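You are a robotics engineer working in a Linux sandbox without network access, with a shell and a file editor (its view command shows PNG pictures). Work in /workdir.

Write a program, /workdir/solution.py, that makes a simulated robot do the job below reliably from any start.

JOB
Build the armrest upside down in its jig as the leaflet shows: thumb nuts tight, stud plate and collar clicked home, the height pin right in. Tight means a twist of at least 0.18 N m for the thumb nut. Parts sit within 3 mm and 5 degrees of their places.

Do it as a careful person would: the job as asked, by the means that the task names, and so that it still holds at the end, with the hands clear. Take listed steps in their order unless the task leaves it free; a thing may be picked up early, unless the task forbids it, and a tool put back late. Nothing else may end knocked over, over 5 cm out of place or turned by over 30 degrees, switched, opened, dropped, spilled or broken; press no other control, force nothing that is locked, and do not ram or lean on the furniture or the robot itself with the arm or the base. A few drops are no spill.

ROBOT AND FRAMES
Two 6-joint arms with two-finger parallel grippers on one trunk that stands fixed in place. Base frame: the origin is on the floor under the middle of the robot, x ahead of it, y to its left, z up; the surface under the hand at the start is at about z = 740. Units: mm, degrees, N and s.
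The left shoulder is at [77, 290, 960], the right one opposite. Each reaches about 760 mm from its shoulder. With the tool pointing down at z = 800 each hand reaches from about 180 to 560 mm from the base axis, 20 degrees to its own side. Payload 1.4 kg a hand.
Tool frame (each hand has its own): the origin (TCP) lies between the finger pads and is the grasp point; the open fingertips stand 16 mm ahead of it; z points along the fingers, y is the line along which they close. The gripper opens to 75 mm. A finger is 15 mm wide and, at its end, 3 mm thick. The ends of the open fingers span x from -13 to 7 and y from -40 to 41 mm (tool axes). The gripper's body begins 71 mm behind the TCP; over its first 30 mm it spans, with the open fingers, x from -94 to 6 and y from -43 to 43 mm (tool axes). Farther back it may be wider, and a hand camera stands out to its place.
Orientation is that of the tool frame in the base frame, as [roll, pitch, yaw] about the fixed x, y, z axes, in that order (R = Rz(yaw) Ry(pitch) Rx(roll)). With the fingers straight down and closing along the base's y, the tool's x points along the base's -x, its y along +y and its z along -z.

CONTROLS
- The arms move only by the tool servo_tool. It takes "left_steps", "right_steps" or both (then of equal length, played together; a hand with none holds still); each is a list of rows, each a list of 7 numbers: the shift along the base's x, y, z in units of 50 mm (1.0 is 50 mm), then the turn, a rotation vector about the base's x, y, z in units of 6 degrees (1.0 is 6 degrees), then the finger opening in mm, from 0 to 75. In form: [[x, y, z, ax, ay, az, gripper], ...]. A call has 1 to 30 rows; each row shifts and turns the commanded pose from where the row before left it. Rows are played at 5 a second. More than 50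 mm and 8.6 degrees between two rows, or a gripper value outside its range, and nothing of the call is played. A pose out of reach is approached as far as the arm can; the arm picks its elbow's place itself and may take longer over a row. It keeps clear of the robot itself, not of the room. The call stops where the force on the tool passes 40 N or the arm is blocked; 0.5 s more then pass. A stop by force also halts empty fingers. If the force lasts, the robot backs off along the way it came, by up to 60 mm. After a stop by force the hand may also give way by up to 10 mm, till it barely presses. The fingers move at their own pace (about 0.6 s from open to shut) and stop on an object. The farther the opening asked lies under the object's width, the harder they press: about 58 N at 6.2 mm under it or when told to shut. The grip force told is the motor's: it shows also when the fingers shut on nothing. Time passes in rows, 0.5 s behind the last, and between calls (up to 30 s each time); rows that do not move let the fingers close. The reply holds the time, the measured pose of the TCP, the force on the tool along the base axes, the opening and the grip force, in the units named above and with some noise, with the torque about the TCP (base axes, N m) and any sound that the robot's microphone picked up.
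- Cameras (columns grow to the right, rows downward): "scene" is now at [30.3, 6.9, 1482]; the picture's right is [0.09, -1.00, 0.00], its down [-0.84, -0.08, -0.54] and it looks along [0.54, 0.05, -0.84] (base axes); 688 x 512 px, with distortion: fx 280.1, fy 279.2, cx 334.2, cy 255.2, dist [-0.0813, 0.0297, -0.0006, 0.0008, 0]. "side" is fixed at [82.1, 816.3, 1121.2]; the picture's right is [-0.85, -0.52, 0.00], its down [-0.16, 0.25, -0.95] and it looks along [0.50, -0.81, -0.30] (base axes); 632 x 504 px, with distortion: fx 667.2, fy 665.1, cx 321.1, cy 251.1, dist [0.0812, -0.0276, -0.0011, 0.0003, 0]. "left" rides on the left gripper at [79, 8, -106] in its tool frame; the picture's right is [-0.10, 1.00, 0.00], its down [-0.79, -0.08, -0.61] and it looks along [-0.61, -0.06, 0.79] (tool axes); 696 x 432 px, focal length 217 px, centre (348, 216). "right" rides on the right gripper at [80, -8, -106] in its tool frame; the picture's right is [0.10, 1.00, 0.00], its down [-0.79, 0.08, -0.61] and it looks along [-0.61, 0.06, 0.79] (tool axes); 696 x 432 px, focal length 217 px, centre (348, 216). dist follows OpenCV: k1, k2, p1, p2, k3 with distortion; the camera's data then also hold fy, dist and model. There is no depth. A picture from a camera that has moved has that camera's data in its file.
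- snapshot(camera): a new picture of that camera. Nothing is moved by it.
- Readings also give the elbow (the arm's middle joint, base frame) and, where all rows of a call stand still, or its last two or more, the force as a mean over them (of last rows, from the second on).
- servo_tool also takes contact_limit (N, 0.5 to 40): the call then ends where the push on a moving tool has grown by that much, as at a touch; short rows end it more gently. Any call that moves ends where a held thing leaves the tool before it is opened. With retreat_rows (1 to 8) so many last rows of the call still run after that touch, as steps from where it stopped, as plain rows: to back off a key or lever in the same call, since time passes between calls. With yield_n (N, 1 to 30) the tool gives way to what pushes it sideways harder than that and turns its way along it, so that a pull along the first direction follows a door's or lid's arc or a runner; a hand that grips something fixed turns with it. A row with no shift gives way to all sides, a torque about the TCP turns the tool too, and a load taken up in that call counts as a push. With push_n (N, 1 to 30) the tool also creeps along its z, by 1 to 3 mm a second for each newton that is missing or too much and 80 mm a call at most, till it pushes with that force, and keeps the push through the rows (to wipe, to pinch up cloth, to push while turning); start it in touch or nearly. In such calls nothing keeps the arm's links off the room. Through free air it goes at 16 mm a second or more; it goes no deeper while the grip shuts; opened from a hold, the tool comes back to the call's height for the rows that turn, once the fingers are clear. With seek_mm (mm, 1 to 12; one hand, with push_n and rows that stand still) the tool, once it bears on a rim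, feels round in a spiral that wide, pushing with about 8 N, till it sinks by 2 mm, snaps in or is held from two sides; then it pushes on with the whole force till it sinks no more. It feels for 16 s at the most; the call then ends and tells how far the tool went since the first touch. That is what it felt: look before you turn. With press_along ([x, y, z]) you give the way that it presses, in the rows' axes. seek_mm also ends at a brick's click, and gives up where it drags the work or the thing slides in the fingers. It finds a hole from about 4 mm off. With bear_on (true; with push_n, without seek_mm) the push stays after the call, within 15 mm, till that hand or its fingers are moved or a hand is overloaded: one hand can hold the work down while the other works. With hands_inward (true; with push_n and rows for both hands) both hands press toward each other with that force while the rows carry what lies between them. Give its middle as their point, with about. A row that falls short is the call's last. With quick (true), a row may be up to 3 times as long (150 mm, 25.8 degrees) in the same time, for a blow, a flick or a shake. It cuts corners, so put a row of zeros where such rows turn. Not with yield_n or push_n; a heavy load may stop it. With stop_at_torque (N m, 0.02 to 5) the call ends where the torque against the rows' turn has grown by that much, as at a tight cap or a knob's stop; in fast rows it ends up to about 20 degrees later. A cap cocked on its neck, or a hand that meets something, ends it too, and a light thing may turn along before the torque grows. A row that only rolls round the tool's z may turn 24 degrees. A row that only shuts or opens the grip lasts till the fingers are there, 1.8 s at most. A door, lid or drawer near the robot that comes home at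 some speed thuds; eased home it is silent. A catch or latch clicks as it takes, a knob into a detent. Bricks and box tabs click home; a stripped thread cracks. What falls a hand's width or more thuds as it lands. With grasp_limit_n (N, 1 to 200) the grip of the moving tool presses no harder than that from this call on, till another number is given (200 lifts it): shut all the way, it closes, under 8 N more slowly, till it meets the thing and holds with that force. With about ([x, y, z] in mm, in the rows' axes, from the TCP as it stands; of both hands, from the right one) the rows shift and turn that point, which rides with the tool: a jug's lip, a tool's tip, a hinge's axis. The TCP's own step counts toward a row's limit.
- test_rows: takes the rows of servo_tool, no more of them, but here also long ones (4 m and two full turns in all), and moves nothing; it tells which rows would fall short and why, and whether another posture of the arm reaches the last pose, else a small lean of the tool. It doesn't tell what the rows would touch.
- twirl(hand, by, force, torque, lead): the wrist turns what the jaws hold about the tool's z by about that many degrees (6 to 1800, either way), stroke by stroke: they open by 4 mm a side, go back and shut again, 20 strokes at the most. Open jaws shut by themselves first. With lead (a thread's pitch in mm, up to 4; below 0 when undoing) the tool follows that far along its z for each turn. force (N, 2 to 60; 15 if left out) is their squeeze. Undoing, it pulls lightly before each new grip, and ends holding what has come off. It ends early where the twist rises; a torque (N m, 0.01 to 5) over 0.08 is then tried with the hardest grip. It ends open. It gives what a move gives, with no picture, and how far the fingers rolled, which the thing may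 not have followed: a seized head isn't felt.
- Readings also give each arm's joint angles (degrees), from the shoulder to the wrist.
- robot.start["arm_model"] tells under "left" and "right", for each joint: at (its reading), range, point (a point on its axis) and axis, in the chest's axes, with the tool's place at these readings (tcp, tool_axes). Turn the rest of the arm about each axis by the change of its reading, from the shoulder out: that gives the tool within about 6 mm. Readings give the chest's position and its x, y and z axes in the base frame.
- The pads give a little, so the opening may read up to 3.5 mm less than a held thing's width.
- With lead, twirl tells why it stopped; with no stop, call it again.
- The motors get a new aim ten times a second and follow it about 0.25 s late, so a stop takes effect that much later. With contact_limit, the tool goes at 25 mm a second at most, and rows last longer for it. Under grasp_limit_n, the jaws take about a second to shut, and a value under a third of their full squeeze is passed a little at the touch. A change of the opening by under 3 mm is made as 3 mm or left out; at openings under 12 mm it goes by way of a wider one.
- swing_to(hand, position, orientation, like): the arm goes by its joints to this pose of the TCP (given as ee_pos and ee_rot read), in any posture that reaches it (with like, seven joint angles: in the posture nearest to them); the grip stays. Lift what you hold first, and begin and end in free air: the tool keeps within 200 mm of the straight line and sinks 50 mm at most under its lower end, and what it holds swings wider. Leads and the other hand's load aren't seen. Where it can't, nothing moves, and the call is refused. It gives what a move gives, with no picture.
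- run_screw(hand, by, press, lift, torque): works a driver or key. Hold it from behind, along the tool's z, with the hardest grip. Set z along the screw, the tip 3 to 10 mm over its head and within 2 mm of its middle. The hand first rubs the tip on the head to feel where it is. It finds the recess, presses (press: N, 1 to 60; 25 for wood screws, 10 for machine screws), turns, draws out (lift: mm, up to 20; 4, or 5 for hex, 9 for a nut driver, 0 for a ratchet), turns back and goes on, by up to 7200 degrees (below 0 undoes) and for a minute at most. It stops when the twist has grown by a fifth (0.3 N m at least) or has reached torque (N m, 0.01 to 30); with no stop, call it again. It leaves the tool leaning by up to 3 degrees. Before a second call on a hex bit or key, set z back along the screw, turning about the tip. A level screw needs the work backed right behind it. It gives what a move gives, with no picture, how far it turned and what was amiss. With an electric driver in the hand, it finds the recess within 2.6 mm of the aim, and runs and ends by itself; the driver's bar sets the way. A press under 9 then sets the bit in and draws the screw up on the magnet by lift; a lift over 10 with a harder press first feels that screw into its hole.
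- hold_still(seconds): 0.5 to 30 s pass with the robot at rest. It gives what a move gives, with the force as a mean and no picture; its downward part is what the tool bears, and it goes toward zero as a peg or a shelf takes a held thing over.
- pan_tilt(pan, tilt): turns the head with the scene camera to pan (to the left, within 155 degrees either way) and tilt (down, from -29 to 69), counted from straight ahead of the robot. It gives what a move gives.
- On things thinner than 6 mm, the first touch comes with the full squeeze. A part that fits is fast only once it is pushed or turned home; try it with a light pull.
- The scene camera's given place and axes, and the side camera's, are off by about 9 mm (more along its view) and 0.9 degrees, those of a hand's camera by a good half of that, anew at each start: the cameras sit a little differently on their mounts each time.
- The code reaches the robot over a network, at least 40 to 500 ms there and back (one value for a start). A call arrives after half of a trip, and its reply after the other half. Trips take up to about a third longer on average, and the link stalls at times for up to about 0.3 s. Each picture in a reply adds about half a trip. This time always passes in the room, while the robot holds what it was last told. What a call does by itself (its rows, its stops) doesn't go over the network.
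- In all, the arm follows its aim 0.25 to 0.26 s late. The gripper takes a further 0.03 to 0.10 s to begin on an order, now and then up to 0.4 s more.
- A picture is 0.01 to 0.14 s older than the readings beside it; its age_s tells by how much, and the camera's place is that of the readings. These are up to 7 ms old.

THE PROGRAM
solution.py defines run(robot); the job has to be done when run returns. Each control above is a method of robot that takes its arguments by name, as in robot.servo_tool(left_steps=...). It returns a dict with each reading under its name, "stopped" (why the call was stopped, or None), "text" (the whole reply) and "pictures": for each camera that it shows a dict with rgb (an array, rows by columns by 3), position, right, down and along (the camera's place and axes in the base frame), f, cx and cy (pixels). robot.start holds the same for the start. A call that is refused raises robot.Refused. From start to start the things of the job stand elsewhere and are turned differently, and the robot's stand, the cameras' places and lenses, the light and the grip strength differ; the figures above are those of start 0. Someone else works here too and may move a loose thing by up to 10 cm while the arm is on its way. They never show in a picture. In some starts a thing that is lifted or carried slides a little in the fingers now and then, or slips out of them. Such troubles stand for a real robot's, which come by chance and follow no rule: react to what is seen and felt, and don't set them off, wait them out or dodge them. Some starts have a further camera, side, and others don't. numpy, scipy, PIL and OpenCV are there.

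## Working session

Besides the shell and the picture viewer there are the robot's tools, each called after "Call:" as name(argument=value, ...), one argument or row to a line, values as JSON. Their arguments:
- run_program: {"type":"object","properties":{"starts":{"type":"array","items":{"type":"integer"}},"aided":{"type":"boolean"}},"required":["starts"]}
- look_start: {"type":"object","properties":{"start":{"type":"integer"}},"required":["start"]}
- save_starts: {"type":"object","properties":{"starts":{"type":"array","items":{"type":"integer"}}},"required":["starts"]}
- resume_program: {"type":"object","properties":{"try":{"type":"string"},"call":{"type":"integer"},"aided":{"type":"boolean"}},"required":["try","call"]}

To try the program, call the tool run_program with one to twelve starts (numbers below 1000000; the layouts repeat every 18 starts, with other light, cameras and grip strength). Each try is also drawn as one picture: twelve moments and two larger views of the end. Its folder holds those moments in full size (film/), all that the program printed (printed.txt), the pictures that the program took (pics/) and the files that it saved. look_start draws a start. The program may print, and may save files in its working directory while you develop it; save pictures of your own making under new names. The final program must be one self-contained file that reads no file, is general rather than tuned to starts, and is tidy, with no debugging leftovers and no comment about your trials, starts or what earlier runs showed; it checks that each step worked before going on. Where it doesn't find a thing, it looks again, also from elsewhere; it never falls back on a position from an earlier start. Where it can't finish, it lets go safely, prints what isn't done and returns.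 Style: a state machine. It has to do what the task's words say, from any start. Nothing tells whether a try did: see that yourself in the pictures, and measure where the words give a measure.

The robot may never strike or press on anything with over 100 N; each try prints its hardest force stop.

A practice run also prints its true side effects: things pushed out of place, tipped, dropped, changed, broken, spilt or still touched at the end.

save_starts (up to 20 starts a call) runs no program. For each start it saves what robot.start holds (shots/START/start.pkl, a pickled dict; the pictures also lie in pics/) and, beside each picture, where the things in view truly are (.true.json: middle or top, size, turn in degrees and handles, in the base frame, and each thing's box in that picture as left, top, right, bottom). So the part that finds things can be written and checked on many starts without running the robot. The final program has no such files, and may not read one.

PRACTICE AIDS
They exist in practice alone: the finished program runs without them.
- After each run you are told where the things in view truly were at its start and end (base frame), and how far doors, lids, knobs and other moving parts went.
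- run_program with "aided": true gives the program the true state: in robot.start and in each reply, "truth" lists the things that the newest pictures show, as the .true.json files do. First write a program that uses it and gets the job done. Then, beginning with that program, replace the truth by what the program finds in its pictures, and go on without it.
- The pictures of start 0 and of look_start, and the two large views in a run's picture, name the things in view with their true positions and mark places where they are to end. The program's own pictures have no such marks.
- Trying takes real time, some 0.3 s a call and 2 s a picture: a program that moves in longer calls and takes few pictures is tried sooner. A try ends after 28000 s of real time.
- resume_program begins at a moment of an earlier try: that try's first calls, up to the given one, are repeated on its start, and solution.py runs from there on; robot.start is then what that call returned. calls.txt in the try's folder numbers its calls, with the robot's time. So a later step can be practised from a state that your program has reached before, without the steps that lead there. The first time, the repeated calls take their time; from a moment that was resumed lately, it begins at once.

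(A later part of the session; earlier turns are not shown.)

```bash
cd /workdir && ls && wc -l src/*.py && df -h . | tail -1
```

```text
dev
old
pics
runs
shots
solution.py
src
start0
tmp
    12 src/00_head.py
   259 src/10_geometry.py
    85 src/15_kinematics.py
   258 src/20_models.py
   291 src/30_vision.py
   132 src/40_world.py
   481 src/50_arm.py
    59 src/60_survey.py
   259 src/62_detect.py
    94 src/68_seats.py
   311 src/70_plan.py
   573 src/75_skills.py
   349 src/80_job.py
  3163 total
/dev/vda        252G   12G   71G  14% /
```

```bash
cd /workdir && cat src/80_job.py
```

```text
# ---------------------------------------------------------------- the job

SEARCH_ORDER = [COLUMN, PAD, PLATE, STRIP, NUT, PIN, LINER, COLLAR, BRACKET, SPACER]


class Job:
    """The state machine: each state is a method that returns the next one."""

    PATIENCE = 14  # picks, searches and troubles allowed for one seat
    WORTH_FETCHING, WORTH_CLEARING = 9, 24  # costs of a plan
    FAR = 580.0  # mm from an arm's base

    def __init__(self, robot):
        self.robot = robot
        self.arms = [Arm(robot, side) for side in SIDES]
        self.arms[0].other, self.arms[1].other = self.arms[::-1]
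        self.dice = np.random.default_rng(2)
        self.seats = armrest()
        self.world = self.seat = self.plan = self.arm = self.offers = self.grasp = self.insertion = self.origin = self.failed = self.trouble = None
        self.efforts = self.misses = self.presses = self.drags = self.heard = 0
        self.entered = False  # whether the part was seen to go into its seat

    def run(self, state):
        while state:
            try:
                state = state()
            except Exception as trouble:
                print(trouble)
                log('TROUBLE', trouble, '' if isinstance(trouble, Trouble) else traceback.format_exc())
                if isinstance(trouble, Missing):
                    trouble.part.lose()
                self.efforts += 1
                self.misses += state == self.pick and not isinstance(trouble, (Missing, Dropped))
                self.failed, self.trouble = state, trouble
                state = None if state == self.give_up else self.recover if self.efforts < self.PATIENCE else self.give_up
            checkpoint(self, state)

    # ------------------------------------------------ finding things

    def locate(self):
        """Finds the bench with the head's camera, and where the hand cameras sit."""
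        for arm in self.arms:
            arm.swing([arm.HOME[arm.side]])
        for pan, tilt in ((None, None), (0, 55), (-25, 55), (25, 55)):
            if pan is not None:
                self.robot.pan_tilt(pan=pan, tilt=tilt)
            world = find_bench(self.robot.snapshot(camera="scene")["pictures"]["scene"])
            if world:
                break
        else:
            raise Trouble("the jig is not to be seen")
        for arm in self.arms:
            arm.world = world
            if not arm.find_mount() and not arm.find_mount():
                raise Trouble(f"the {arm.side} camera does not show the fingers")
        self.world = world
        return self.search

    def search(self):
        """Looks for the parts whose places are not known: near where they last were, else all over the bench."""
        world = self.world
        for wide in (False, True, True):
            lost = sorted((part for part in world.parts if not part.body), key=lambda part: SEARCH_ORDER.index(part.kind))
            traces = [trace for part in lost for trace in part.traces]
            if not lost or not (wide or traces):
                continue
            spots = open_ground(world)
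            if not wide:
                spots = spots[np.linalg.norm(spots[:, None, :2] - np.array(traces)[:, :2, 3], axis=2).min(1) < 135]
            height = min(115, 15 + 2 * max(part.kind.shape.radius for part in lost))
            for arm in self.arms:
                rise(arm, height + 45)
                if arm.order < 60:
                    arm.grip(75)
            world.doubt(spots, height)
            try:
                views = survey(self.arms, spots, most=18 if wide else 6, distances=(200, 330) if wide else (170, 280))
            finally:
                world.unknown = []
            if not views:
                continue
            near = np.linalg.norm(spots[:, :2], axis=1).min() < 60
            finder = Finder(views, spots, self.dice, [seat.top for seat in self.seats[:4] if seat.part and near])
            for part in lost:
                hints = [seat.pose for seat in self.seats if seat.kind is part.kind and not seat.part]
                finder.find(part, 6.5 if wide else 5.5, hints + [part.kind.levelled(trace) for trace in part.traces])
                part.traces = []
        return self.choose

    # ------------------------------------------------ the next part

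    def choose(self):
        """Takes up the next seat of the leaflet and plans how to fill it."""
        seat = next((seat for seat in self.seats if not seat.part), None)
        if seat is not self.seat:
            self.seat, self.heard = seat, self.clicks()
            self.efforts = self.misses = self.presses = self.drags = 0
            self.entered = False
        if not seat:
            return self.review
        self.efforts += 1
        if self.efforts >= self.PATIENCE:
            return self.give_up
        parts = [part for part in self.world.lying() if part.kind is seat.kind and not part.seated]
        if not parts or any(part.traces for part in self.world.parts):
            return self.search
        for part in parts:
            if seat.holds(part.pose, seat.travel - 3) and self.presses < 3:
                self.plan = Plan(self.world, self.arms, part, seat)
                self.arm = self.arm or self.arms[0]
                return self.confirm
        self.offers = sorted((pick for part in parts for pick in Plan(self.world, self.arms, part, seat).picks()),
                             key=lambda pick: pick.cost)
        part = self.offers[0].plan.part if self.offers else parts[self.efforts % len(parts)]
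        self.plan = Plan(self.world, self.arms, part, seat)
        cost = self.offers[0].cost if self.offers else np.inf
        if self.in_the_way(part):
            return self.put_aside(self.in_the_way(part))
        if cost > self.WORTH_FETCHING and self.distance(self.nearer_arm(part), part) > self.FAR and self.drags < 4:
            return self.fetch
        return self.clear if cost > self.WORTH_CLEARING else self.pick

    def distance(self, arm, part):
        return np.linalg.norm((carry(self.world.base, [arm_base(arm.side)])[0] - part.middle)[:2])

    def nearer_arm(self, part):
        return min(self.arms, key=lambda arm: self.distance(arm, part))

    def neighbours(self, part, points, reach):
        """The other loose parts near some points, the nearest first."""
        gaps = {other: other.kind.shape.height(carry(inv(other.pose), points), reach).min()
                for other in self.world.lying([part]) if not other.seated}
        return sorted((other for other in gaps if gaps[other] < reach), key=gaps.get)

    def in_the_way(self, part):
        """A loose part that lies on this one, or where this one has to go."""
        load, seat = Probe.of_shape(part.kind.shape), self.seat
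        lifted, entering = along(Z, np.arange(4, 41, 4), part.pose), along(seat.out, np.arange(0, seat.travel + 13, 4), seat.pose)
        for other in self.world.lying([part]):
            if not other.seated and (load.clearance(lifted, [other.body]).min() < -1 or load.clearance(entering, [other.body]).min() < 8):
                return other
        return None

    def put_aside(self, blocker):
        """Plans to lay a part well away from the one that is next; without such a plan the job goes on as it can."""
        part = self.plan.part
        if blocker:
            log('blocker', blocker.kind.name)
            around = Body(Shape([prism(circle(part.kind.shape.radius + 30, *part.middle[:2], 8), 0, 60)], step=100), [])
            self.offers = Plan(self.world, self.arms, blocker, keep_off=[around]).picks() or self.offers
        if not self.offers:
            raise Trouble(f"no way to take the {part.kind.name}")
        return self.pick

    def clear(self):
        """Finds the neighbour that hinders the next part most."""
        part, blocker = self.plan.part, None
        least = self.offers[0].cost - 6 if self.offers else np.inf
        near = self.neighbours(part, [part.middle, self.seat.pose[:3, 3]], 70 + part.kind.shape.radius)
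        for other in near[:5]:
            body, other.body = other.body, None
            cost = min([np.inf] + [pick.cost for pick in Plan(self.world, self.arms, part, self.seat).picks()])
            other.body = body
            if cost < least:
                least, blocker = cost, other
        return self.put_aside(blocker or (near[self.efforts % 2 % len(near)] if near and not self.offers else None))

    def fetch(self):
        """Draws a part nearer that lies at the end of the arms' reach."""
        part = self.plan.part
        self.drags += 1
        blocker = next(iter(self.neighbours(part, [part.middle - 55 * X], 45)), None)
        for arm in sorted(self.arms, key=lambda arm: self.distance(arm, part)):
            for pull in pulls(arm, part, 45 if blocker and self.drags == 1 else 20):
                touch = Touch([arm], part, flat_spots(part), -Z, pull)
                if touch.cost < np.inf:
                    log('drag', pull)
                    self.arm = drag(touch, pull)
                    return self.search
        return self.put_aside(blocker)

    def pick(self):
        self.plan, cost, self.arm, self.grasp, tool = self.offers[min(self.misses, len(self.offers) - 1)]
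        log('pick cost', cost)
        self.origin, self.entered = self.plan.part.pose, False
        self.arm.other.go_home()
        take(self.arm, self.plan.part, self.grasp, tool)
        lift(self.arm)
        return self.deliver

    def deliver(self):
        """Carries the held part to its seat, if the hand can get there as it now holds it."""
        arm = self.arm
        costs, poses = self.plan.seating(arm, Grasps([inv(arm.hold.pose)], self.grasp.widths, [0], [0]), grace=3)
        if not np.isfinite(costs.min()):
            return self.lay
        release = poses[costs.argmin()]
        if arm.held.kind is NUT:
            strokes = Strokes(arm, self.seat, inv(arm.hold.pose), arm.held)
            release = strokes.nut(strokes.first) if strokes.span > 0 else release
        self.insertion = Insertion(arm, self.seat, release)
        self.insertion.approach()
        return self.insert

    def lay(self):
        """Lays the held part where it can be taken better, or where it is out of the way."""
        arm, plan, part = self.arm, self.plan, self.arm.held
        grasp = Grasps([inv(arm.hold.pose)], self.grasp.widths, [0], [0])
        bodies = self.world.obstacles([part])
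        for goal in (plan, Plan(self.world, self.arms, part, keep_off=plan.keep_off)):
            costs, leans = goal.laying(arm, grasp, grace=3)
            for k in np.argsort(costs, axis=None)[:min(np.isfinite(costs).sum(), 60)]:
                rest, stand, _ = np.unravel_index(k, costs.shape)
                pose = goal.places.stands[stand] @ leans[rest, 0]
                poses = along(Z, np.array([1.0, 20]), pose)
                if np.isfinite(holding(arm, poses, grasp, bodies, grace=3)).all():
                    try:
                        way = arm.route(arm.aim(poses[1] @ grasp.poses[0])[1])
                    except Trouble:
                        continue
                    log('lay', costs.ravel()[k], to_twist(pose))
                    arm.swing(way)
                    lay_down(arm, pose, -goal.places.rests[rest, 2, :3])
                    return self.choose
        return self.put_back

    def put_back(self):
        """Lays the held part where it was taken from."""
        arm = self.arm
        arm.travel(arm.aim(along(Z, 20, self.origin) @ inv(arm.hold.pose))[1])
        lay_down(arm, self.origin, -self.origin[2, :3])
        self.misses += 1
        return self.choose

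    # ------------------------------------------------ putting it in

    def insert(self):
        if not self.insertion.work_in():
            raise Trouble(f"the {self.seat.kind.name} does not find its seat")
        let_go(self.arm)
        self.presses, self.entered = 0, True
        return self.confirm

    def tighten(self):
        """Runs a nut down its stud, stroke by stroke, until it takes the twist."""
        seat, part = self.seat, self.plan.part
        strokes = Strokes.longest(self.arms, seat, part)
        log('strokes', strokes.arm.side, strokes.first, strokes.span, to_twist(strokes.grasp))
        if strokes.span < 15:
            raise Trouble("no room to turn the thumb nut")
        self.arm = strokes.arm
        withdraw(self.arm.other)
        self.arm.other.go_home()
        withdraw(self.arm)
        print(f"the thumb nut takes a twist of {strokes.tighten():.2f} N m")
        seat.loose = False
        withdraw(self.arm)
        return self.confirm

    def confirm(self):
        """Looks whether the part sits in its place; it may need a push, or lie beside it."""
        arm, seat, part = self.arm, self.seat, self.plan.part
        views = []
        for enough in (0.5, 0.5, 0.3 if self.entered else 0.42):
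            views += filter(None, [inspect(arm, part, views) if views else arm.look()])
            poses = [part.pose] + list(along(seat.out, np.arange(0, max(seat.lack(part.pose), 0) + 4, 3), part.kind.twin(seat.pose, part.pose)))
            share = find_among(views, part, poses, lambda pose: spread(1.2, 1.2))
            log('confirm', part.kind.name, round(share, 2), to_twist(inv(seat.pose) @ part.kind.twin(part.pose, seat.pose)), true_of(part.kind.name))
            if share < enough:
                continue
            if seat.loose and seat.holds(part.pose, seat.travel - 3):
                return self.tighten
            if seat.snap and self.clicks() == self.heard and self.presses < 2 and seat.holds(part.pose, seat.snap + 3):
                return self.push
            if seat.holds(part.pose, seat.play + 0.5 * self.presses):
                seat.fill(part, views)
                print(f"the {part.kind.name} is in its place")
                return self.choose
            if len(views) > 1:
                return self.push if seat.holds(part.pose, seat.travel - 3) and self.presses < 3 else self.choose
        raise Missing(part)

    def push(self):
        """Presses a part home that stands proud of its seat."""
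        seat, part = self.seat, self.plan.part
        self.presses += 1
        self.arm = poke(self.arms, part, -seat.out, Insertion.FIRM if seat.snap else 8 * self.presses, max(seat.lack(part.pose), 0))
        return self.confirm

    def clicks(self):
        return sum(arm.clicks for arm in self.arms)

    def review(self):
        """Looks whether the finished armrest still sits in its jig, and takes the hands away."""
        root, column, bracket = (next(seat for seat in self.seats if seat.kind is kind) for kind in (PAD, COLUMN, BRACKET))
        withdraw(self.arm)
        root.part.node.cov = spread(1.5, (3, 1, 1))
        Fit(list(filter(None, [inspect(self.arm, column.part)])), [root.part.node]).settle()
        log('review', to_twist(inv(root.nominal) @ PAD.twin(root.part.pose, root.nominal)))
        sits = root.holds(root.part.pose, root.play)
        if not sits and self.presses < 2:
            self.presses += 1
            self.arm = poke(self.arms, bracket.part, -Z, 10, 5)
            return self.review
        for arm in self.arms:
            withdraw(arm)
            arm.go_home()
        print("the armrest is built" if sits else "not done: the armrest does not sit right in its jig")

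    # ------------------------------------------------ when things go wrong

    def recover(self):
        """Gets the hands clear after a trouble, and looks at what may have caused it."""
        if not self.world:
            return self.locate
        arm = self.arm
        for empty in self.arms:
            if not empty.held:
                withdraw(empty)
        if not arm or not arm.held:
            if arm and arm.look():
                check_around(arm)
            return self.choose
        if self.plan.seat and self.seat.holds(arm.pose @ arm.hold.pose, self.seat.travel + 5):
            back_out(arm, self.seat)
        if arm.free_room(arm.joints[None])[0] < arm.MARGIN:
            lift(arm)
        arm.other.go_home()
        if self.failed == self.pick or isinstance(self.trouble, Shifted):
            return self.deliver
        return self.lay if self.failed == self.insert or self.efforts % 2 else self.deliver

    def give_up(self):
        """Sets down what is held, takes the hands away and tells what is not done."""
        for arm in self.arms if self.world else ():
            try:
                if arm.held:
                    arm.press(-Z, 3, 6)
                    let_go(arm)
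                withdraw(arm)
                arm.go_home()
            except (Trouble, self.robot.Refused) as trouble:
                print(trouble)
        print("not done:", ", ".join(seat.kind.name for seat in self.seats if not seat.part))


def run(robot):
    job = Job(robot)
    job.run(job.locate)
```

```bash
cd /workdir && cat src/75_skills.py
```

```text
# ---------------------------------------------------------------- what a hand does with a part

def shows_there(view, part):
    """Whether a picture bears out the part's pose: True, False, or None if too little of it would show."""
    shown, share = support([view], part.body)
    if share < 0.5 and shown > 40: log('support', part.kind.name, round(shown), round(share, 2))
    return None if shown < 40 else bool(share > 0.33)


def check_around(arm):
    """Makes sure that the last picture shows the loose parts near the hand where they are thought to be."""
    for part in arm.world.lying([arm.held]) if arm.view.quality else ():
        if not part.seated and np.linalg.norm(part.middle - arm.pose[:3, 3]) < 200:
            shown, share = support([arm.view], part.body)
            if shown > 70 and share < 0.3 and find_among([arm.view], part, [part.pose], lambda pose: spread(1, 1)) < 0.4:
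                raise Missing(part)


def way_back(arm, tool, opening):
    """The direction in which the open hand best leaves a pose, and how far it goes to be clear."""
    hand, best = Probe.of_hand(arm.side, opening), []
    distances = np.arange(5, 101, 5.0)
    for way in unit(np.array([Z - tool[:3, 2], -tool[:3, 2], Z, Z - tool[:3, 2] + 0.7 * tool[:3, 0],
                              -tool[:3, 2] - 0.6 * tool[:3, 0], Z - tool[:3, 2] - 0.7 * X])):
        poses = along(way, distances, tool)
        joints, room = arm.reaches(poses)
        free = np.minimum(hand.clearance(poses, arm.world.obstacles(), 13), arm.link_room(joints, 13))
        count = max(1, min(np.argmin(np.r_[(room > 1.5) & (free > -0.5), False]),
                           np.argmax(np.r_[(free > 12) & (distances > 38), True]) + 1))
        best.append((free[count - 1] / 2 + min(count, 6) + 2 * min(free[:count].min(), 4) - count / 20, way, distances[count - 1]))
    return max(best, key=lambda offer: offer[0])[1:]


def withdraw(arm):
    """Takes the empty hand away from what it is near."""
    if arm.free_room(arm.joints[None])[0] < arm.MARGIN:
        way, distance = way_back(arm, arm.pose, arm.gap)
        arm.line(along(way, distance, arm.pose), pace=10)


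def rise(arm, height):
    """Raises the hand towards a height, as far as it freely goes."""
    distances = np.arange(10, height - arm.pose[2, 3] + 10, 10)
    offers = [(0, None)]
    for way in (Z, Z - 0.5 * X, Z - X) if len(distances) else ():
        poses = along(way, distances, arm.pose)
        joints, room = arm.reaches(poses)
        count = np.argmin(np.r_[(room > 2) & (arm.free_room(joints) > 5), False])
        offers.append((count, poses[count - 1]))
    count, pose = max(offers, key=lambda offer: offer[0])
    if count:
        arm.line(pose, pace=20)


def widest(arm, tool, width, but):
    """The opening that leaves most room both to the part and to what stands around it."""
    openings = np.minimum(width + np.array([6, 8, 11, 14, 18]), 75)
    rooms = [min(Probe.of_hand(arm.side, opening).clearance(tool[None], arm.world.obstacles(but), 10)[0], (opening - width) / 2)
             + 0.01 * opening for opening in openings]
    return openings[np.argmax(rooms)]


def steer(arm, goal, loose, within, tries=3, out=None):
    """Looks and corrects until the tool is at a goal that depends on what is seen; most exactly if a way out is given."""
    for _ in range(tries):
        if out is None:
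            arm.arrive(goal(), within, 2)
        else:
            arm.land(goal(), out)
        view = arm.look(loose)
        if arm.held:
            follow_hold(arm)
        for part in loose[:1] if view else ():
            if not part.seated and shows_there(view, part) is False:
                raise Missing(part)
        miss = arm.pose[:3, 3] - goal()[:3, 3]
        log('steer', miss, to_twist(inv(goal()) @ arm.pose)[3:])
        miss -= 0 if out is None else 0.7 * out * (miss @ out)
        if view and max(np.linalg.norm(miss), 1.2 * apart(arm.pose, goal())[1]) < within:
            return True
    return False


def reach_for(arm, part, tool, opening):
    """Brings the open fingers round a part, to the place that a tool pose has on it."""
    way, distance = way_back(arm, tool, opening)
    planned = part.pose
    log('reach', part.kind.name, arm.side, 'open', opening, 'way', way, distance)
    arm.grip(opening)
    arm.travel(arm.aim(along(way, distance, tool))[1])

    def goal(height):
        return lambda: along(way, height, part.kind.twin(part.pose, planned) @ inv(planned) @ tool)

    steer(arm, goal(distance), [part], 6.0, 1)
    check_around(arm)
    if distance > 25:
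        steer(arm, goal(20), [part], 2.5, 2)
    steer(arm, goal(8), [part], 1.5, 3, way)
    arm.line(goal(0)(), pace=3)
    if not arm.look([part]) or apart(arm.pose, goal(0)())[0] > 1.8:
        steer(arm, goal(0), [part], 1.2, 2, way)
    log('at', arm.pose[:3, 3] - goal(0)()[:3, 3])


def take(arm, part, grasp, tool):
    """Grips a part that lies free and measures how it sits in the fingers."""
    width, kind = grasp.widths[0], part.kind
    log('take', kind.name, 'grasp', to_twist(grasp.poses[0]), 'skew', grasp.skews[0])
    opening = widest(arm, tool, width, [part])
    if kind.shape.half.min() < 5:
        room = Probe.of_hand(arm.side, opening).clearance(along(-Z, np.arange(4.0), tool), arm.world.obstacles([part]), 2)
        tool = along(-Z, np.argmax(room < 0.3), tool)
    part.node.cov = part.node.cov + upright_spread(part.pose, 2, 0.05, 0.05, 2)
    reach_for(arm, part, tool, opening)
    arm.grip(0)
    if not (-14 if grasp.skews[0] else -6) < arm.gap - width < 3:
        arm.grip(opening)
        raise Missing(part)
    part.node.pose = arm.pose @ pinched(kind, inv(arm.pose) @ part.pose, width)
    skew = grasp.skews[0]
    part.node.cov = part.node.cov + upright_spread(part.pose, 1.0, 0.05 + skew / 10 + 0.5 * (kind.weight < 0.4), 0.05 + skew / 4, 1 + skew / 4)
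    view = arm.look([part])
    hold = inv(view.chain[0].pose if view else arm.pose) @ part.pose
    arm.held, arm.hold, arm.pinch, arm.emphasis = part, Node(hold), arm.gap, None
    arm.shown, moved = hold_in_picture(arm, hold, 0.15)
    arm.hold = Node(arm.shown if moved else hold)
    arm.note_edges()
    log('hold', to_twist(inv(grasp.poses[0]) @ inv(kind.twin(hold, inv(grasp.poses[0])))), 'bias', to_twist(inv(hold) @ arm.shown), moved)


def lift(arm):
    """Raises the held part until it is clear of its neighbours."""
    heights, offers = np.arange(5, 71, 5.0), []
    for way in (Z, Z - 0.3 * X, Z - 0.7 * X):
        poses = along(way, heights, arm.pose)
        joints, room = arm.reaches(poses)
        free = arm.free_room(joints)
        count = min(np.argmin(np.r_[(room > 0) & (free > min(free[0], 0) - 1.5), False]),
                    np.argmax(np.r_[(free > arm.MARGIN + 8) & (heights > 12), True]) + 1)
        offers += [(min(free[count - 1], arm.MARGIN + 4) + 6 * way[0], poses[count - 1])] if count else []
    if offers and arm.line(max(offers, key=lambda offer: offer[0])[1], pace=8):
        raise Trouble(f"the {arm.held.kind.name} does not come up")
    arm.look()
    follow_hold(arm)


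def hold_in_picture(arm, start, gain):
    """Where the last picture shows the held part, and whether that is farther from a pose than errors would explain."""
    (near, near_edges), (far, far_edges) = arm.hold_seen(start, 1.0, 2.0), arm.hold_seen(start, 5.0, 8.0)
    better = (far_edges.beyond(near_edges) - near_edges.beyond(far_edges)) / max(near_edges.weight.sum(), 30)
    log('   shares', round(near_edges.votes().sum() / max(near_edges.weight.sum(), 1), 2), round(better, 2), to_twist(inv(start) @ near), to_twist(inv(start) @ far))
    return (far, True) if better > gain else (near, False)


def follow_hold(arm):
    """Compares the held part with how it last showed, and takes over any change."""
    shown, moved = hold_in_picture(arm, arm.shown, 0.08)
    node = Node(shown)
    edges = Match(*arm.with_load(node), 3)
    node.pose = arm.shown
    change = np.sqrt(edges.linear()[0] ** 2 @ edges.votes() / (edges.votes().sum() + 10)) if len(edges.index) else 0
    if moved or change > 0.9:
        log('SLIP', change, to_twist(inv(arm.shown) @ shown))
        arm.hold = Node(shown @ inv(arm.shown) @ arm.hold.pose)
        arm.shown = shown
    arm.note_edges()


def second_look(arm):
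    """Measures the hold with both hand cameras, since one alone tells little about what lies along its sight."""
    part, before = arm.held, arm.hold.pose
    first = arm.look()
    second = first and inspect(arm.other, part, [first], 280)
    arm.other.go_home()
    if not second:
        return
    fits = []
    for mm, degrees in ((1.5, 2), (4, 6), (4, 15), (4, 30)):
        node = Node(before, slip_spread(before, mm, degrees) + spread(0.3, 0.3))
        own, body = arm.with_load(node)
        body.emphasis, beside = None, copy.copy(second)
        beside.bodies = [body if other is part.body else other for other in second.bodies]
        for _ in range(1 + (degrees > 10)):
            Fit([own, beside], [node]).capture(int(4 * mm))
        Fit([own, beside], [node]).settle()
        shown, share = support([beside], body)
        fits.append((support([own], body)[1] + share - 0.003 * degrees - 0.01 * mm, min(share, shown / 100), node.pose))
        log('  both', round(fits[-1][0], 2), round(shown), round(share, 2), to_twist(inv(before) @ part.kind.twin(node.pose, before)))
    _, share, hold = max(fits, key=lambda fit: fit[0])
    if share > 0.4:
        arm.hold, arm.emphasis = Node(part.kind.twin(hold, before)), None
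        arm.shown = arm.hold_seen(arm.hold.pose, 0.7, 1.5)[0]
        arm.note_edges()
        log('SECOND', to_twist(inv(before) @ arm.hold.pose))


def let_go(arm):
    """Opens the fingers and draws the hand back."""
    part, tool = arm.held, arm.pose
    part.put(tool @ arm.hold.pose, spread(1, 1))
    arm.held = arm.hold = None
    arm.grip(widest(arm, tool, arm.gap + 2, [part]))
    withdraw(arm)


def find_among(views, part, poses, cov):
    """Fits a part from each of some poses and keeps the one that the pictures bear out best; gives its share."""
    results = []
    for pose in poses:
        part.node.pose, part.node.cov = pose, cov(pose)
        fit = Fit(views, [part.node]).settle()
        shown, share = support(views, part.body)
        results.append(((share - 0.3) * np.sqrt(shown), share * (shown > 40), part.pose, fit.cov + spread(0.1, 0.1)))
    _, share, part.node.pose, part.node.cov = max(results, key=lambda result: result[0])
    return share


def lay_down(arm, pose, down):
    """Sets the held part on the bench at a pose and sees where it has come to lie."""
    part = arm.held
    part.lays += 1

    def goal(height):
        return lambda: along(Z, height, pose) @ inv(arm.hold.pose)

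    steer(arm, goal(20), [], 5.0, 1)
    steer(arm, goal(4), [], 2.0, 2)
    arm.press(-Z, 2, 1.6)
    arm.look(pressed=True)
    follow_hold(arm)
    let_go(arm)
    view = arm.look()
    poses = [part.kind.tipped(part.pose, down), part.kind.levelled(part.pose)]
    poses += [along(way, 5, pose) for pose in poses for way in (X, Y, -X, -Y)]
    share = find_among([view], part, poses, lambda pose: upright_spread(pose, 4, 0.1, 0.1, 6)) if view else 0
    log('laid', round(share, 2), to_twist(part.pose), true_of(part.kind.name))
    if share < 0.55:
        raise Missing(part)


def fingertip_poses(arm, points, way, lean, count=4000):
    """Random poses of the shut hand, leaning from a direction, whose foremost corner is at one of some points."""
    uniform = arm.dice.uniform
    turns = (turn_onto(Z, way) @ rot(Z, uniform(0, 360, count)) @ rot(X, lean * uniform(0, 1, count) ** 0.7)
             @ rot(Z, uniform(0, 360, count)))
    tips = carry(frame(turns), grid((-6, 7), (-3, 3), TIP))
    ahead = tips @ way
    weights = unit(np.exp(ahead - ahead.max(1, keepdims=True))) ** 2
    corner = np.sum(weights[..., None] * tips, 1)
    corner += np.outer(ahead.max(1) - corner @ way, way)
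    return frame(turns, points[arm.dice.integers(len(points), size=count)] - corner)


def flat_spots(part):
    """Points on level stretches of a part's top, near its middle."""
    middle = carry(part.pose, [part.kind.balance])[0]
    heights = np.arange(middle[2] + 60, 0, -1.0)
    columns = grid(*2 * [np.arange(-36, 37, 6)], 0)[:, None] + middle * [1, 1, 0] + np.outer(heights, Z)
    inside = part.kind.shape.height(carry(inv(part.pose), columns), 1) < 0.01
    tops = (heights[inside.argmax(1)] * inside.any(1)).reshape(13, 13).astype(np.float32)
    level = (cv2.morphologyEx(tops, cv2.MORPH_GRADIENT, np.ones((3, 3))) < 2.5) & (tops > 0)
    return (columns[:, 0] * [1, 1, 0] + np.outer(tops + 0.5, Z))[level.ravel()]


class Touch:
    """The best pose in which shut fingertips push on one of some points of a part and then follow it some way."""

    def __init__(self, arms, part, points, way, onward):
        self.part, self.way, self.cost = part, way, np.inf
        for arm in arms if len(points) else ():
            tools = fingertip_poses(arm, points, way, 60 if abs(way[2]) > 0.5 else 88)
            costs, joints = strain(arm, tools)
            costs += (angle_between(tools[:, :3, 2], way) / 35) ** 2 + strain(arm, along(way, -25, tools))[0] / 2
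            some = np.argsort(costs)[:min(200, np.isfinite(costs).sum())]
            tools, hand, others = tools[some], Probe.of_hand(arm.side, 0), arm.world.obstacles([part])
            room = [hand.clearance(along(onward, share, tools), others, 8) for share in (0, 0.5, 1)]
            room += [arm.link_room(joints[some], 8, alone=True), 2 * hand.clearance(along(way, -4, tools), [part.body], 4) - 4]
            for cost, tool in zip(costs[some] + cramped(np.min(room, 0)), tools):
                if cost < self.cost:
                    self.cost, self.arm, self.tool = cost, arm, tool

    def begin(self):
        """Brings the fingertips to 4 mm before the part."""
        if self.cost == np.inf:
            raise Trouble(f"no way to push the {self.part.kind.name}")
        arm = self.arm
        log('touch', arm.side, to_twist(self.tool), self.cost)
        withdraw(arm.other)
        arm.other.go_home()
        withdraw(arm)
        arm.grip(0)
        arm.travel(arm.aim(along(self.way, -25, self.tool))[1])
        steer(arm, lambda: along(self.way, -25, self.tool), [], 5.0, 1)
        check_around(arm)
        steer(arm, lambda: along(self.way, -4, self.tool), [], 1.5, 2, -self.way)
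        return arm

    def end(self):
        self.arm.line(along(self.way, -22, self.arm.pose), pace=5)
        self.arm.grip(30)
        return self.arm


def poke(arms, part, way, newtons, travel):
    """Pushes a part down with a force, or sideways by a distance, since the armrest tips easily; gives the arm."""
    touch = Touch(arms, part, carry(part.pose, part.kind.presses), way, way * travel)
    arm = touch.begin()
    if way[2] < -0.5:
        arm.press(way, min(newtons, 6), 1.6 + travel / 12)
        arm.press(way, newtons, 2.6)
        arm.press(way, 1, 1.2)
    else:
        arm.nudge(way, 4 + min(travel, 7) + 2.5)
    return touch.end()


def pulls(arm, part, least):
    """Level shifts that bring a part nearer to an arm without meeting anything, the most helpful first."""
    toward = unit((carry(arm.world.base, [arm_base(arm.side)])[0] - part.middle) * [1, 1, 0])
    bodies = [body for body in arm.world.obstacles([part]) if body is not arm.world.rests]
    load, distances, shifts = Probe.of_shape(part.kind.shape), np.arange(5, 66, 5), []
    for way in rot(Z, [0, 20, -20, 40, -40]) @ toward:
        free = load.clearance(along(way, distances + 6, along(Z, 3, part.pose)), bodies, 2) > 0.5
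        shifts.append(way * 5 * np.argmin(np.r_[free, False]))
    return sorted((pull for pull in shifts if pull @ toward > least), key=lambda pull: -pull @ toward)


def drag(touch, pull):
    """Draws a part along the bench under the fingertips."""
    arm, part = touch.begin(), touch.part
    arm.press(-Z, 4, 1.6)
    count = int(np.linalg.norm(pull) / 4)
    step = np.r_[arm.world.base[:3, :3].T @ pull, 0, 0, 0] / count
    arm.play(np.tile(step, (count, 1)), push_n=4, press_along=[0, 0, -1])
    arm.press(-Z, 1, 1.2)
    part.lose(*(part.kind.levelled(pose) for pose in along(pull, np.linspace(0.5, 1.1, 7), part.pose)))
    return touch.end()


def back_out(arm, seat):
    """Draws the held part off its seat."""
    arm.line(along(seat.out, seat.travel + 10 - seat.lack(arm.pose @ arm.hold.pose), arm.pose), pace=5)


class Insertion:
    """Brings the held part to its seat and works it in."""

    GENTLE, FIRM = 5.0, 27.0  # N
    TRIES, SECOND_LOOKS, SEEKS = 10, (0, 2, 5, 8), (4, 7, 9)

    def __init__(self, arm, seat, release):
        self.arm, self.seat = arm, seat
        self.short = seat.lack(release)
        self.turn = inv(seat.pose) @ along(seat.out, -self.short, release)
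        self.depth = min(seat.travel - max(self.short, seat.snap), 6)
        self.seen, self.hold = None, arm.hold.pose

    def goal(self, height, aside=(0, 0, 0)):
        return lambda: shift(*aside) @ along(self.seat.out, height, self.seat.pose @ self.turn) @ inv(self.arm.hold.pose)

    def lack(self):
        """How far the part still has to go, by a new picture; a push on the column may have rocked the armrest."""
        arm, seat = self.arm, self.seat
        rocking = seat.guides if seat.on_column else []
        resting = [(part.node, part.node.pose, part.node.cov) for part in rocking]
        for part in rocking:
            part.node.cov = spread((0.4, 0.8, 0.8), (4, 0.3, 0.3))
        arm.look(rocking, pressed=True)
        follow_hold(arm)
        self.seen = arm.view.chain[0].pose @ arm.hold.pose
        for node, pose, cov in resting:
            log('rock', to_twist(inv(pose) @ node.pose))
            self.seen = pose @ inv(node.pose) @ self.seen
            node.pose, node.cov = pose, cov
        log('lack', to_twist(inv(seat.pose) @ seat.kind.twin(self.seen, seat.pose)), true_of(seat.kind.name))
        return seat.lack(self.seen)

    def in_line(self):
        """Whether the last picture shows the part square over its seat."""
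        return self.seat.holds(self.seen, self.seat.travel)

    def approach(self):
        ahead = self.goal(self.seat.travel + 12)
        self.arm.travel(self.arm.aim(ahead())[1])
        steer(self.arm, ahead, self.seat.guides, 5.0, 1)

    def make_room(self):
        """Shoves the liner that is already in up to its own end of the column."""
        travel, wall = self.seat.travel, self.seat.pose[:3, 0]
        steer(self.arm, self.goal(travel + 4, 5 * wall), self.seat.guides, 1.5, 2)
        for height, aside in ((travel - 5, 5), (travel - 5, -3), (travel - 4, 1), (travel + 6, 1)):
            self.arm.line(self.goal(height, aside * wall)(), pace=2.5)

    def work_in(self):
        """Sets the part on its seat, each time where the opening is then likeliest to be; tells whether it went in."""
        arm, seat = self.arm, self.seat
        spots = grid(*2 * [np.arange(-5.2, 5.3, 0.4)], 0) @ turn_onto(Z, seat.out).T
        close = np.exp(-0.5 * np.sum((spots[:, None] - spots) ** 2, 2) / 0.9 ** 2)
        odds = prior = sum(share * np.exp(-0.5 * np.sum(spots ** 2, 1) / width ** 2) for share, width in ((1, 1.3), (0.12, 3)))
        spots = spots + seat.roomy * seat.pose[:3, 0]
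        for attempt in range(self.TRIES):
            if attempt in self.SECOND_LOOKS and self.check_hold() > 1.2:
                odds = prior
            if seat.kind is LINER and not seat.roomy and attempt % 4 == 0:
                self.make_room()
            spot = np.argmax(close @ odds)
            hover = self.goal(seat.travel + 3.5, spots[spot])
            arm.land(hover(), seat.out)
            steer(arm, hover, seat.guides, 0.9, 1 if attempt else 3, seat.out)
            arm.land(hover(), seat.out, beyond=3.5 + max(self.depth, 5))
            may_seek = seat.kind is not PIN and attempt in self.SEEKS
            if (self.feed() or may_seek and self.seek() and self.feed()) and self.sink():
                return True
            odds = odds * (1 - 0.8 * close[spot])
            back_out(arm, seat)
            self.check_shift()
        return False

    def check_hold(self):
        """Looks at the hold with both cameras; gives the millimetres by which it was mistaken."""
        before = self.arm.hold.pose
        second_look(self.arm)
        self.check_shift()
        return apart(before, self.arm.hold.pose)[0]

    def check_shift(self):
        """Calls for a new plan if the hand would now have to stand much otherwise than was planned."""
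        distance, angle = apart(inv(self.hold), inv(self.seat.kind.twin(self.arm.hold.pose, self.hold)))
        if distance > 5 or angle > 6:
            raise Shifted(f"the {self.seat.kind.name} has shifted in the fingers")

    def seek(self):
        """Lets the arm feel round for the opening; tells whether the part sank."""
        return "sank" in (self.arm.press(-self.seat.out, 8, 1, seek_mm=4) or "")

    def feed(self):
        """Moves the part past each edge on which it may catch; tells whether it followed."""
        lack, edges = self.lack(), self.seat.edges
        for before, edge in zip(edges[:1] + edges, edges):
            if edge < before and self.short <= edge - self.depth and lack > edge - self.depth:
                self.arm.nudge(-self.seat.out, before - edge)
                lack = self.lack()
            if self.short <= edge - self.depth and lack > edge - self.depth / 2 or not self.in_line():
                return False
        return True

    def sink(self):
        """Brings the part the rest of the way; tells whether it is far enough in to be let go."""
        arm, seat = self.arm, self.seat
        if seat.kind is PIN:
            arm.nudge(-seat.out, max(seat.lack(self.seen) - self.short, 0) + 2 * (self.short < 1))
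            return self.lack() < self.short + 5
        if seat.kind is NUT:
            arm.press(-Z, self.GENTLE, 1.4)
            Strokes(arm, seat, inv(arm.hold.pose), arm.held).begin_thread(self.turn)
        elif self.short > seat.snap or seat.kind is LINER:
            arm.line(self.goal(self.short, -0.5 * seat.roomy * seat.pose[:3, 0])(), pace=4, contact_limit=18)
            return self.lack() < max(self.short + 4, seat.travel / 3)
        else:
            arm.press(-Z, self.GENTLE, 1.4 + seat.travel / 14)
        lack = self.lack()
        if seat.snap or lack > self.short + 2.5 and self.in_line():
            arm.press(-Z, self.FIRM if seat.snap else 2.5 * self.GENTLE, 2.4)
            lack = self.lack()
        arm.press(-Z, 1, 1.6)
        return lack < max(self.short + 2.5, seat.travel / 3, seat.snap + 2)


class Strokes:
    """Turns a nut on its stud by circling it with the hand, as far at a time as there is room."""

    OPENING, STEP, PITCH = 35.0, 5.0, 1.0
    TIGHT, AMPLE = 0.24, 0.38  # N m; both lie above what is asked, because the motors tell the torque only roughly

    def __init__(self, arm, seat, grasp, part):
        self.arm, self.seat, self.grasp, self.part = arm, seat, grasp, part
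        self.lack = seat.shorts[0]
        spins = np.arange(0, 360, self.STEP)
        tools = np.array([along(Z, lack, seat.pose) @ frame(rot(Z, spins)) @ grasp for lack in (0, self.lack)]).reshape(-1, 4, 4)
        joints, room = arm.reaches(tools)
        some = np.flatnonzero((room > 8) & (np.abs(joints[:, 4]) < 72))
        free = np.zeros(len(tools), bool)
        free[some] = ((Probe.of_hand(arm.side, self.OPENING).clearance(tools[some], arm.world.obstacles([part]), 5) > 3.5)
                      & (arm.link_room(joints[some], 5, alone=True) > 3.5))
        self.free = free.reshape(2, -1).all(0)
        runs = [0]
        for free in np.tile(self.free, 2):
            runs.append((runs[-1] + 1) * free)
        self.first, self.span = self.STEP * (np.argmax(runs) - 1), self.STEP * (min(max(runs), 23) - 1)

    @classmethod
    def longest(cls, arms, seat, part):
        grasps = [frame(DOWN @ rot(Y, lean), (0, 0, height)) @ shift(z=5 - TIP) for lean in range(-60, 31, 10) for height in (18, 20.5)]
        return max((cls(arm, seat, grasp, part) for arm in arms for grasp in grasps),
                   key=lambda strokes: strokes.span - angle_between(strokes.grasp[:3, 2], -Z) / 2 - 2 * strokes.grasp[2, 3])

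    def nut(self, spin):
        return along(Z, self.lack, self.seat.pose) @ frame(rot(Z, spin))

    def tool(self, spin):
        return self.nut(spin) @ self.grasp

    def turn(self, start, end, pace, still=0, **options):
        """Circles from one spin to another by so many degrees a row; tells why it was stopped, if it was."""
        spins = start + (end - start) * eased(int(abs(end - start) / pace) + 3)
        return self.arm.play(np.vstack([steps_between(self.arm.aim(self.tool(spins))[0]), np.zeros((still, 6))]), **options)

    def twist(self):
        """The torque about the stud that the last reading tells."""
        arm = self.arm
        lever = (arm.read - inv(arm.world.base) @ self.nut(0))[:3, 3] / 1000
        return arm.reply[arm.side + "_torque"][2] + np.cross(lever, arm.reply[arm.side + "_contact_force"])[2]

    def begin_thread(self, turn):
        """Gives the nut its first turn, so that it stays on the stud."""
        spin = np.degrees(np.arctan2(turn[1, 0], turn[0, 0]))
        ahead = self.free[(round(spin / self.STEP) - np.arange(1, 13)) % len(self.free)]
        self.turn(spin, spin - self.STEP * max(np.argmin(np.r_[ahead, False]), 1), 5, push_n=4, press_along=[0, 0, -1], stop_at_torque=0.4)

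    def measure(self):
        """Sees how far the nut still stands over its place."""
        self.part.put(self.nut(0), upright_spread(self.seat.pose, 0.4, 0.7, 0.3, 1))
        view = self.arm.look([self.part] + self.seat.guides)
        if view and shows_there(view, self.part) is False:
            raise Missing(self.part)
        self.lack = self.seat.lack(self.part.pose)
        log('nut at', round(self.lack, 2), self.arm.pose[:3, 3] - self.tool(self.first)[:3, 3], true_of('thumb nut'))

    def stroke(self, idle=(0,), shut=True, enough=np.inf):
        """One stroke, in as many pieces as idle twists are given, and back; gives the twist beyond them after each piece."""
        arm, twists = self.arm, []
        start, options = arm.pose, {"push_n": 3, "press_along": [0, 0, -1], "stop_at_torque": 0.9} if shut else {}
        if shut:
            arm.grip(0)
            if not 20 < arm.gap < 29:
                arm.grip(self.OPENING)
                raise Missing(self.part)
        spins = np.linspace(self.first, self.first - self.span, len(idle) + 1)
        for spin, end, friction in zip(spins, spins[1:], idle):
            stopped = self.turn(spin, end, 8, still=5, **options)
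            twists.append(1.0 if stopped and "torque" in stopped else self.twist() - friction)
            if stopped or len(twists) > 1 and np.mean(twists[-2:]) > enough:
                break
        turned = -to_twist(arm.pose @ inv(start))[5]
        log('stroke', stopped, turned, np.array(twists))
        arm.grip(self.OPENING)
        self.lack -= shut * turned / 360 * self.PITCH
        arm.line(self.tool(self.first - turned))
        self.turn(self.first - turned, self.first, 8)
        arm.arrive(self.tool(self.first), 1.2, 2)
        self.measure()
        arm.arrive(self.tool(self.first), 1.5, 2)
        return twists

    def tighten(self):
        """Runs the nut down, then turns it on bit by bit until it takes an ample twist."""
        self.lack = self.seat.lack(self.part.pose)
        self.part.put(self.nut(0), upright_spread(self.seat.pose, 0.4, 0.7, 0.3, 1))
        reach_for(self.arm, self.part, self.tool(self.first), self.OPENING)
        for _ in range(int((self.lack / self.PITCH + 2) * 360 / self.span)):
            if self.lack < 0.9 or self.stroke()[0] > self.TIGHT and self.lack < 2:
                break
        if self.lack > 2:
            raise Trouble("the thumb nut does not run down")
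        idle, twists = self.stroke(np.zeros(int(self.span / 30) + 2), shut=False), [0]
        for _ in range(int(1000 / self.span)):
            twists += self.stroke(np.clip(idle, 0, None), enough=self.AMPLE)
            if np.mean(twists[-2:]) > self.AMPLE:
                break
        if np.mean(twists[-2:]) < self.TIGHT:
            raise Trouble("the thumb nut does not come tight")
        return np.mean(twists[-2:])
```

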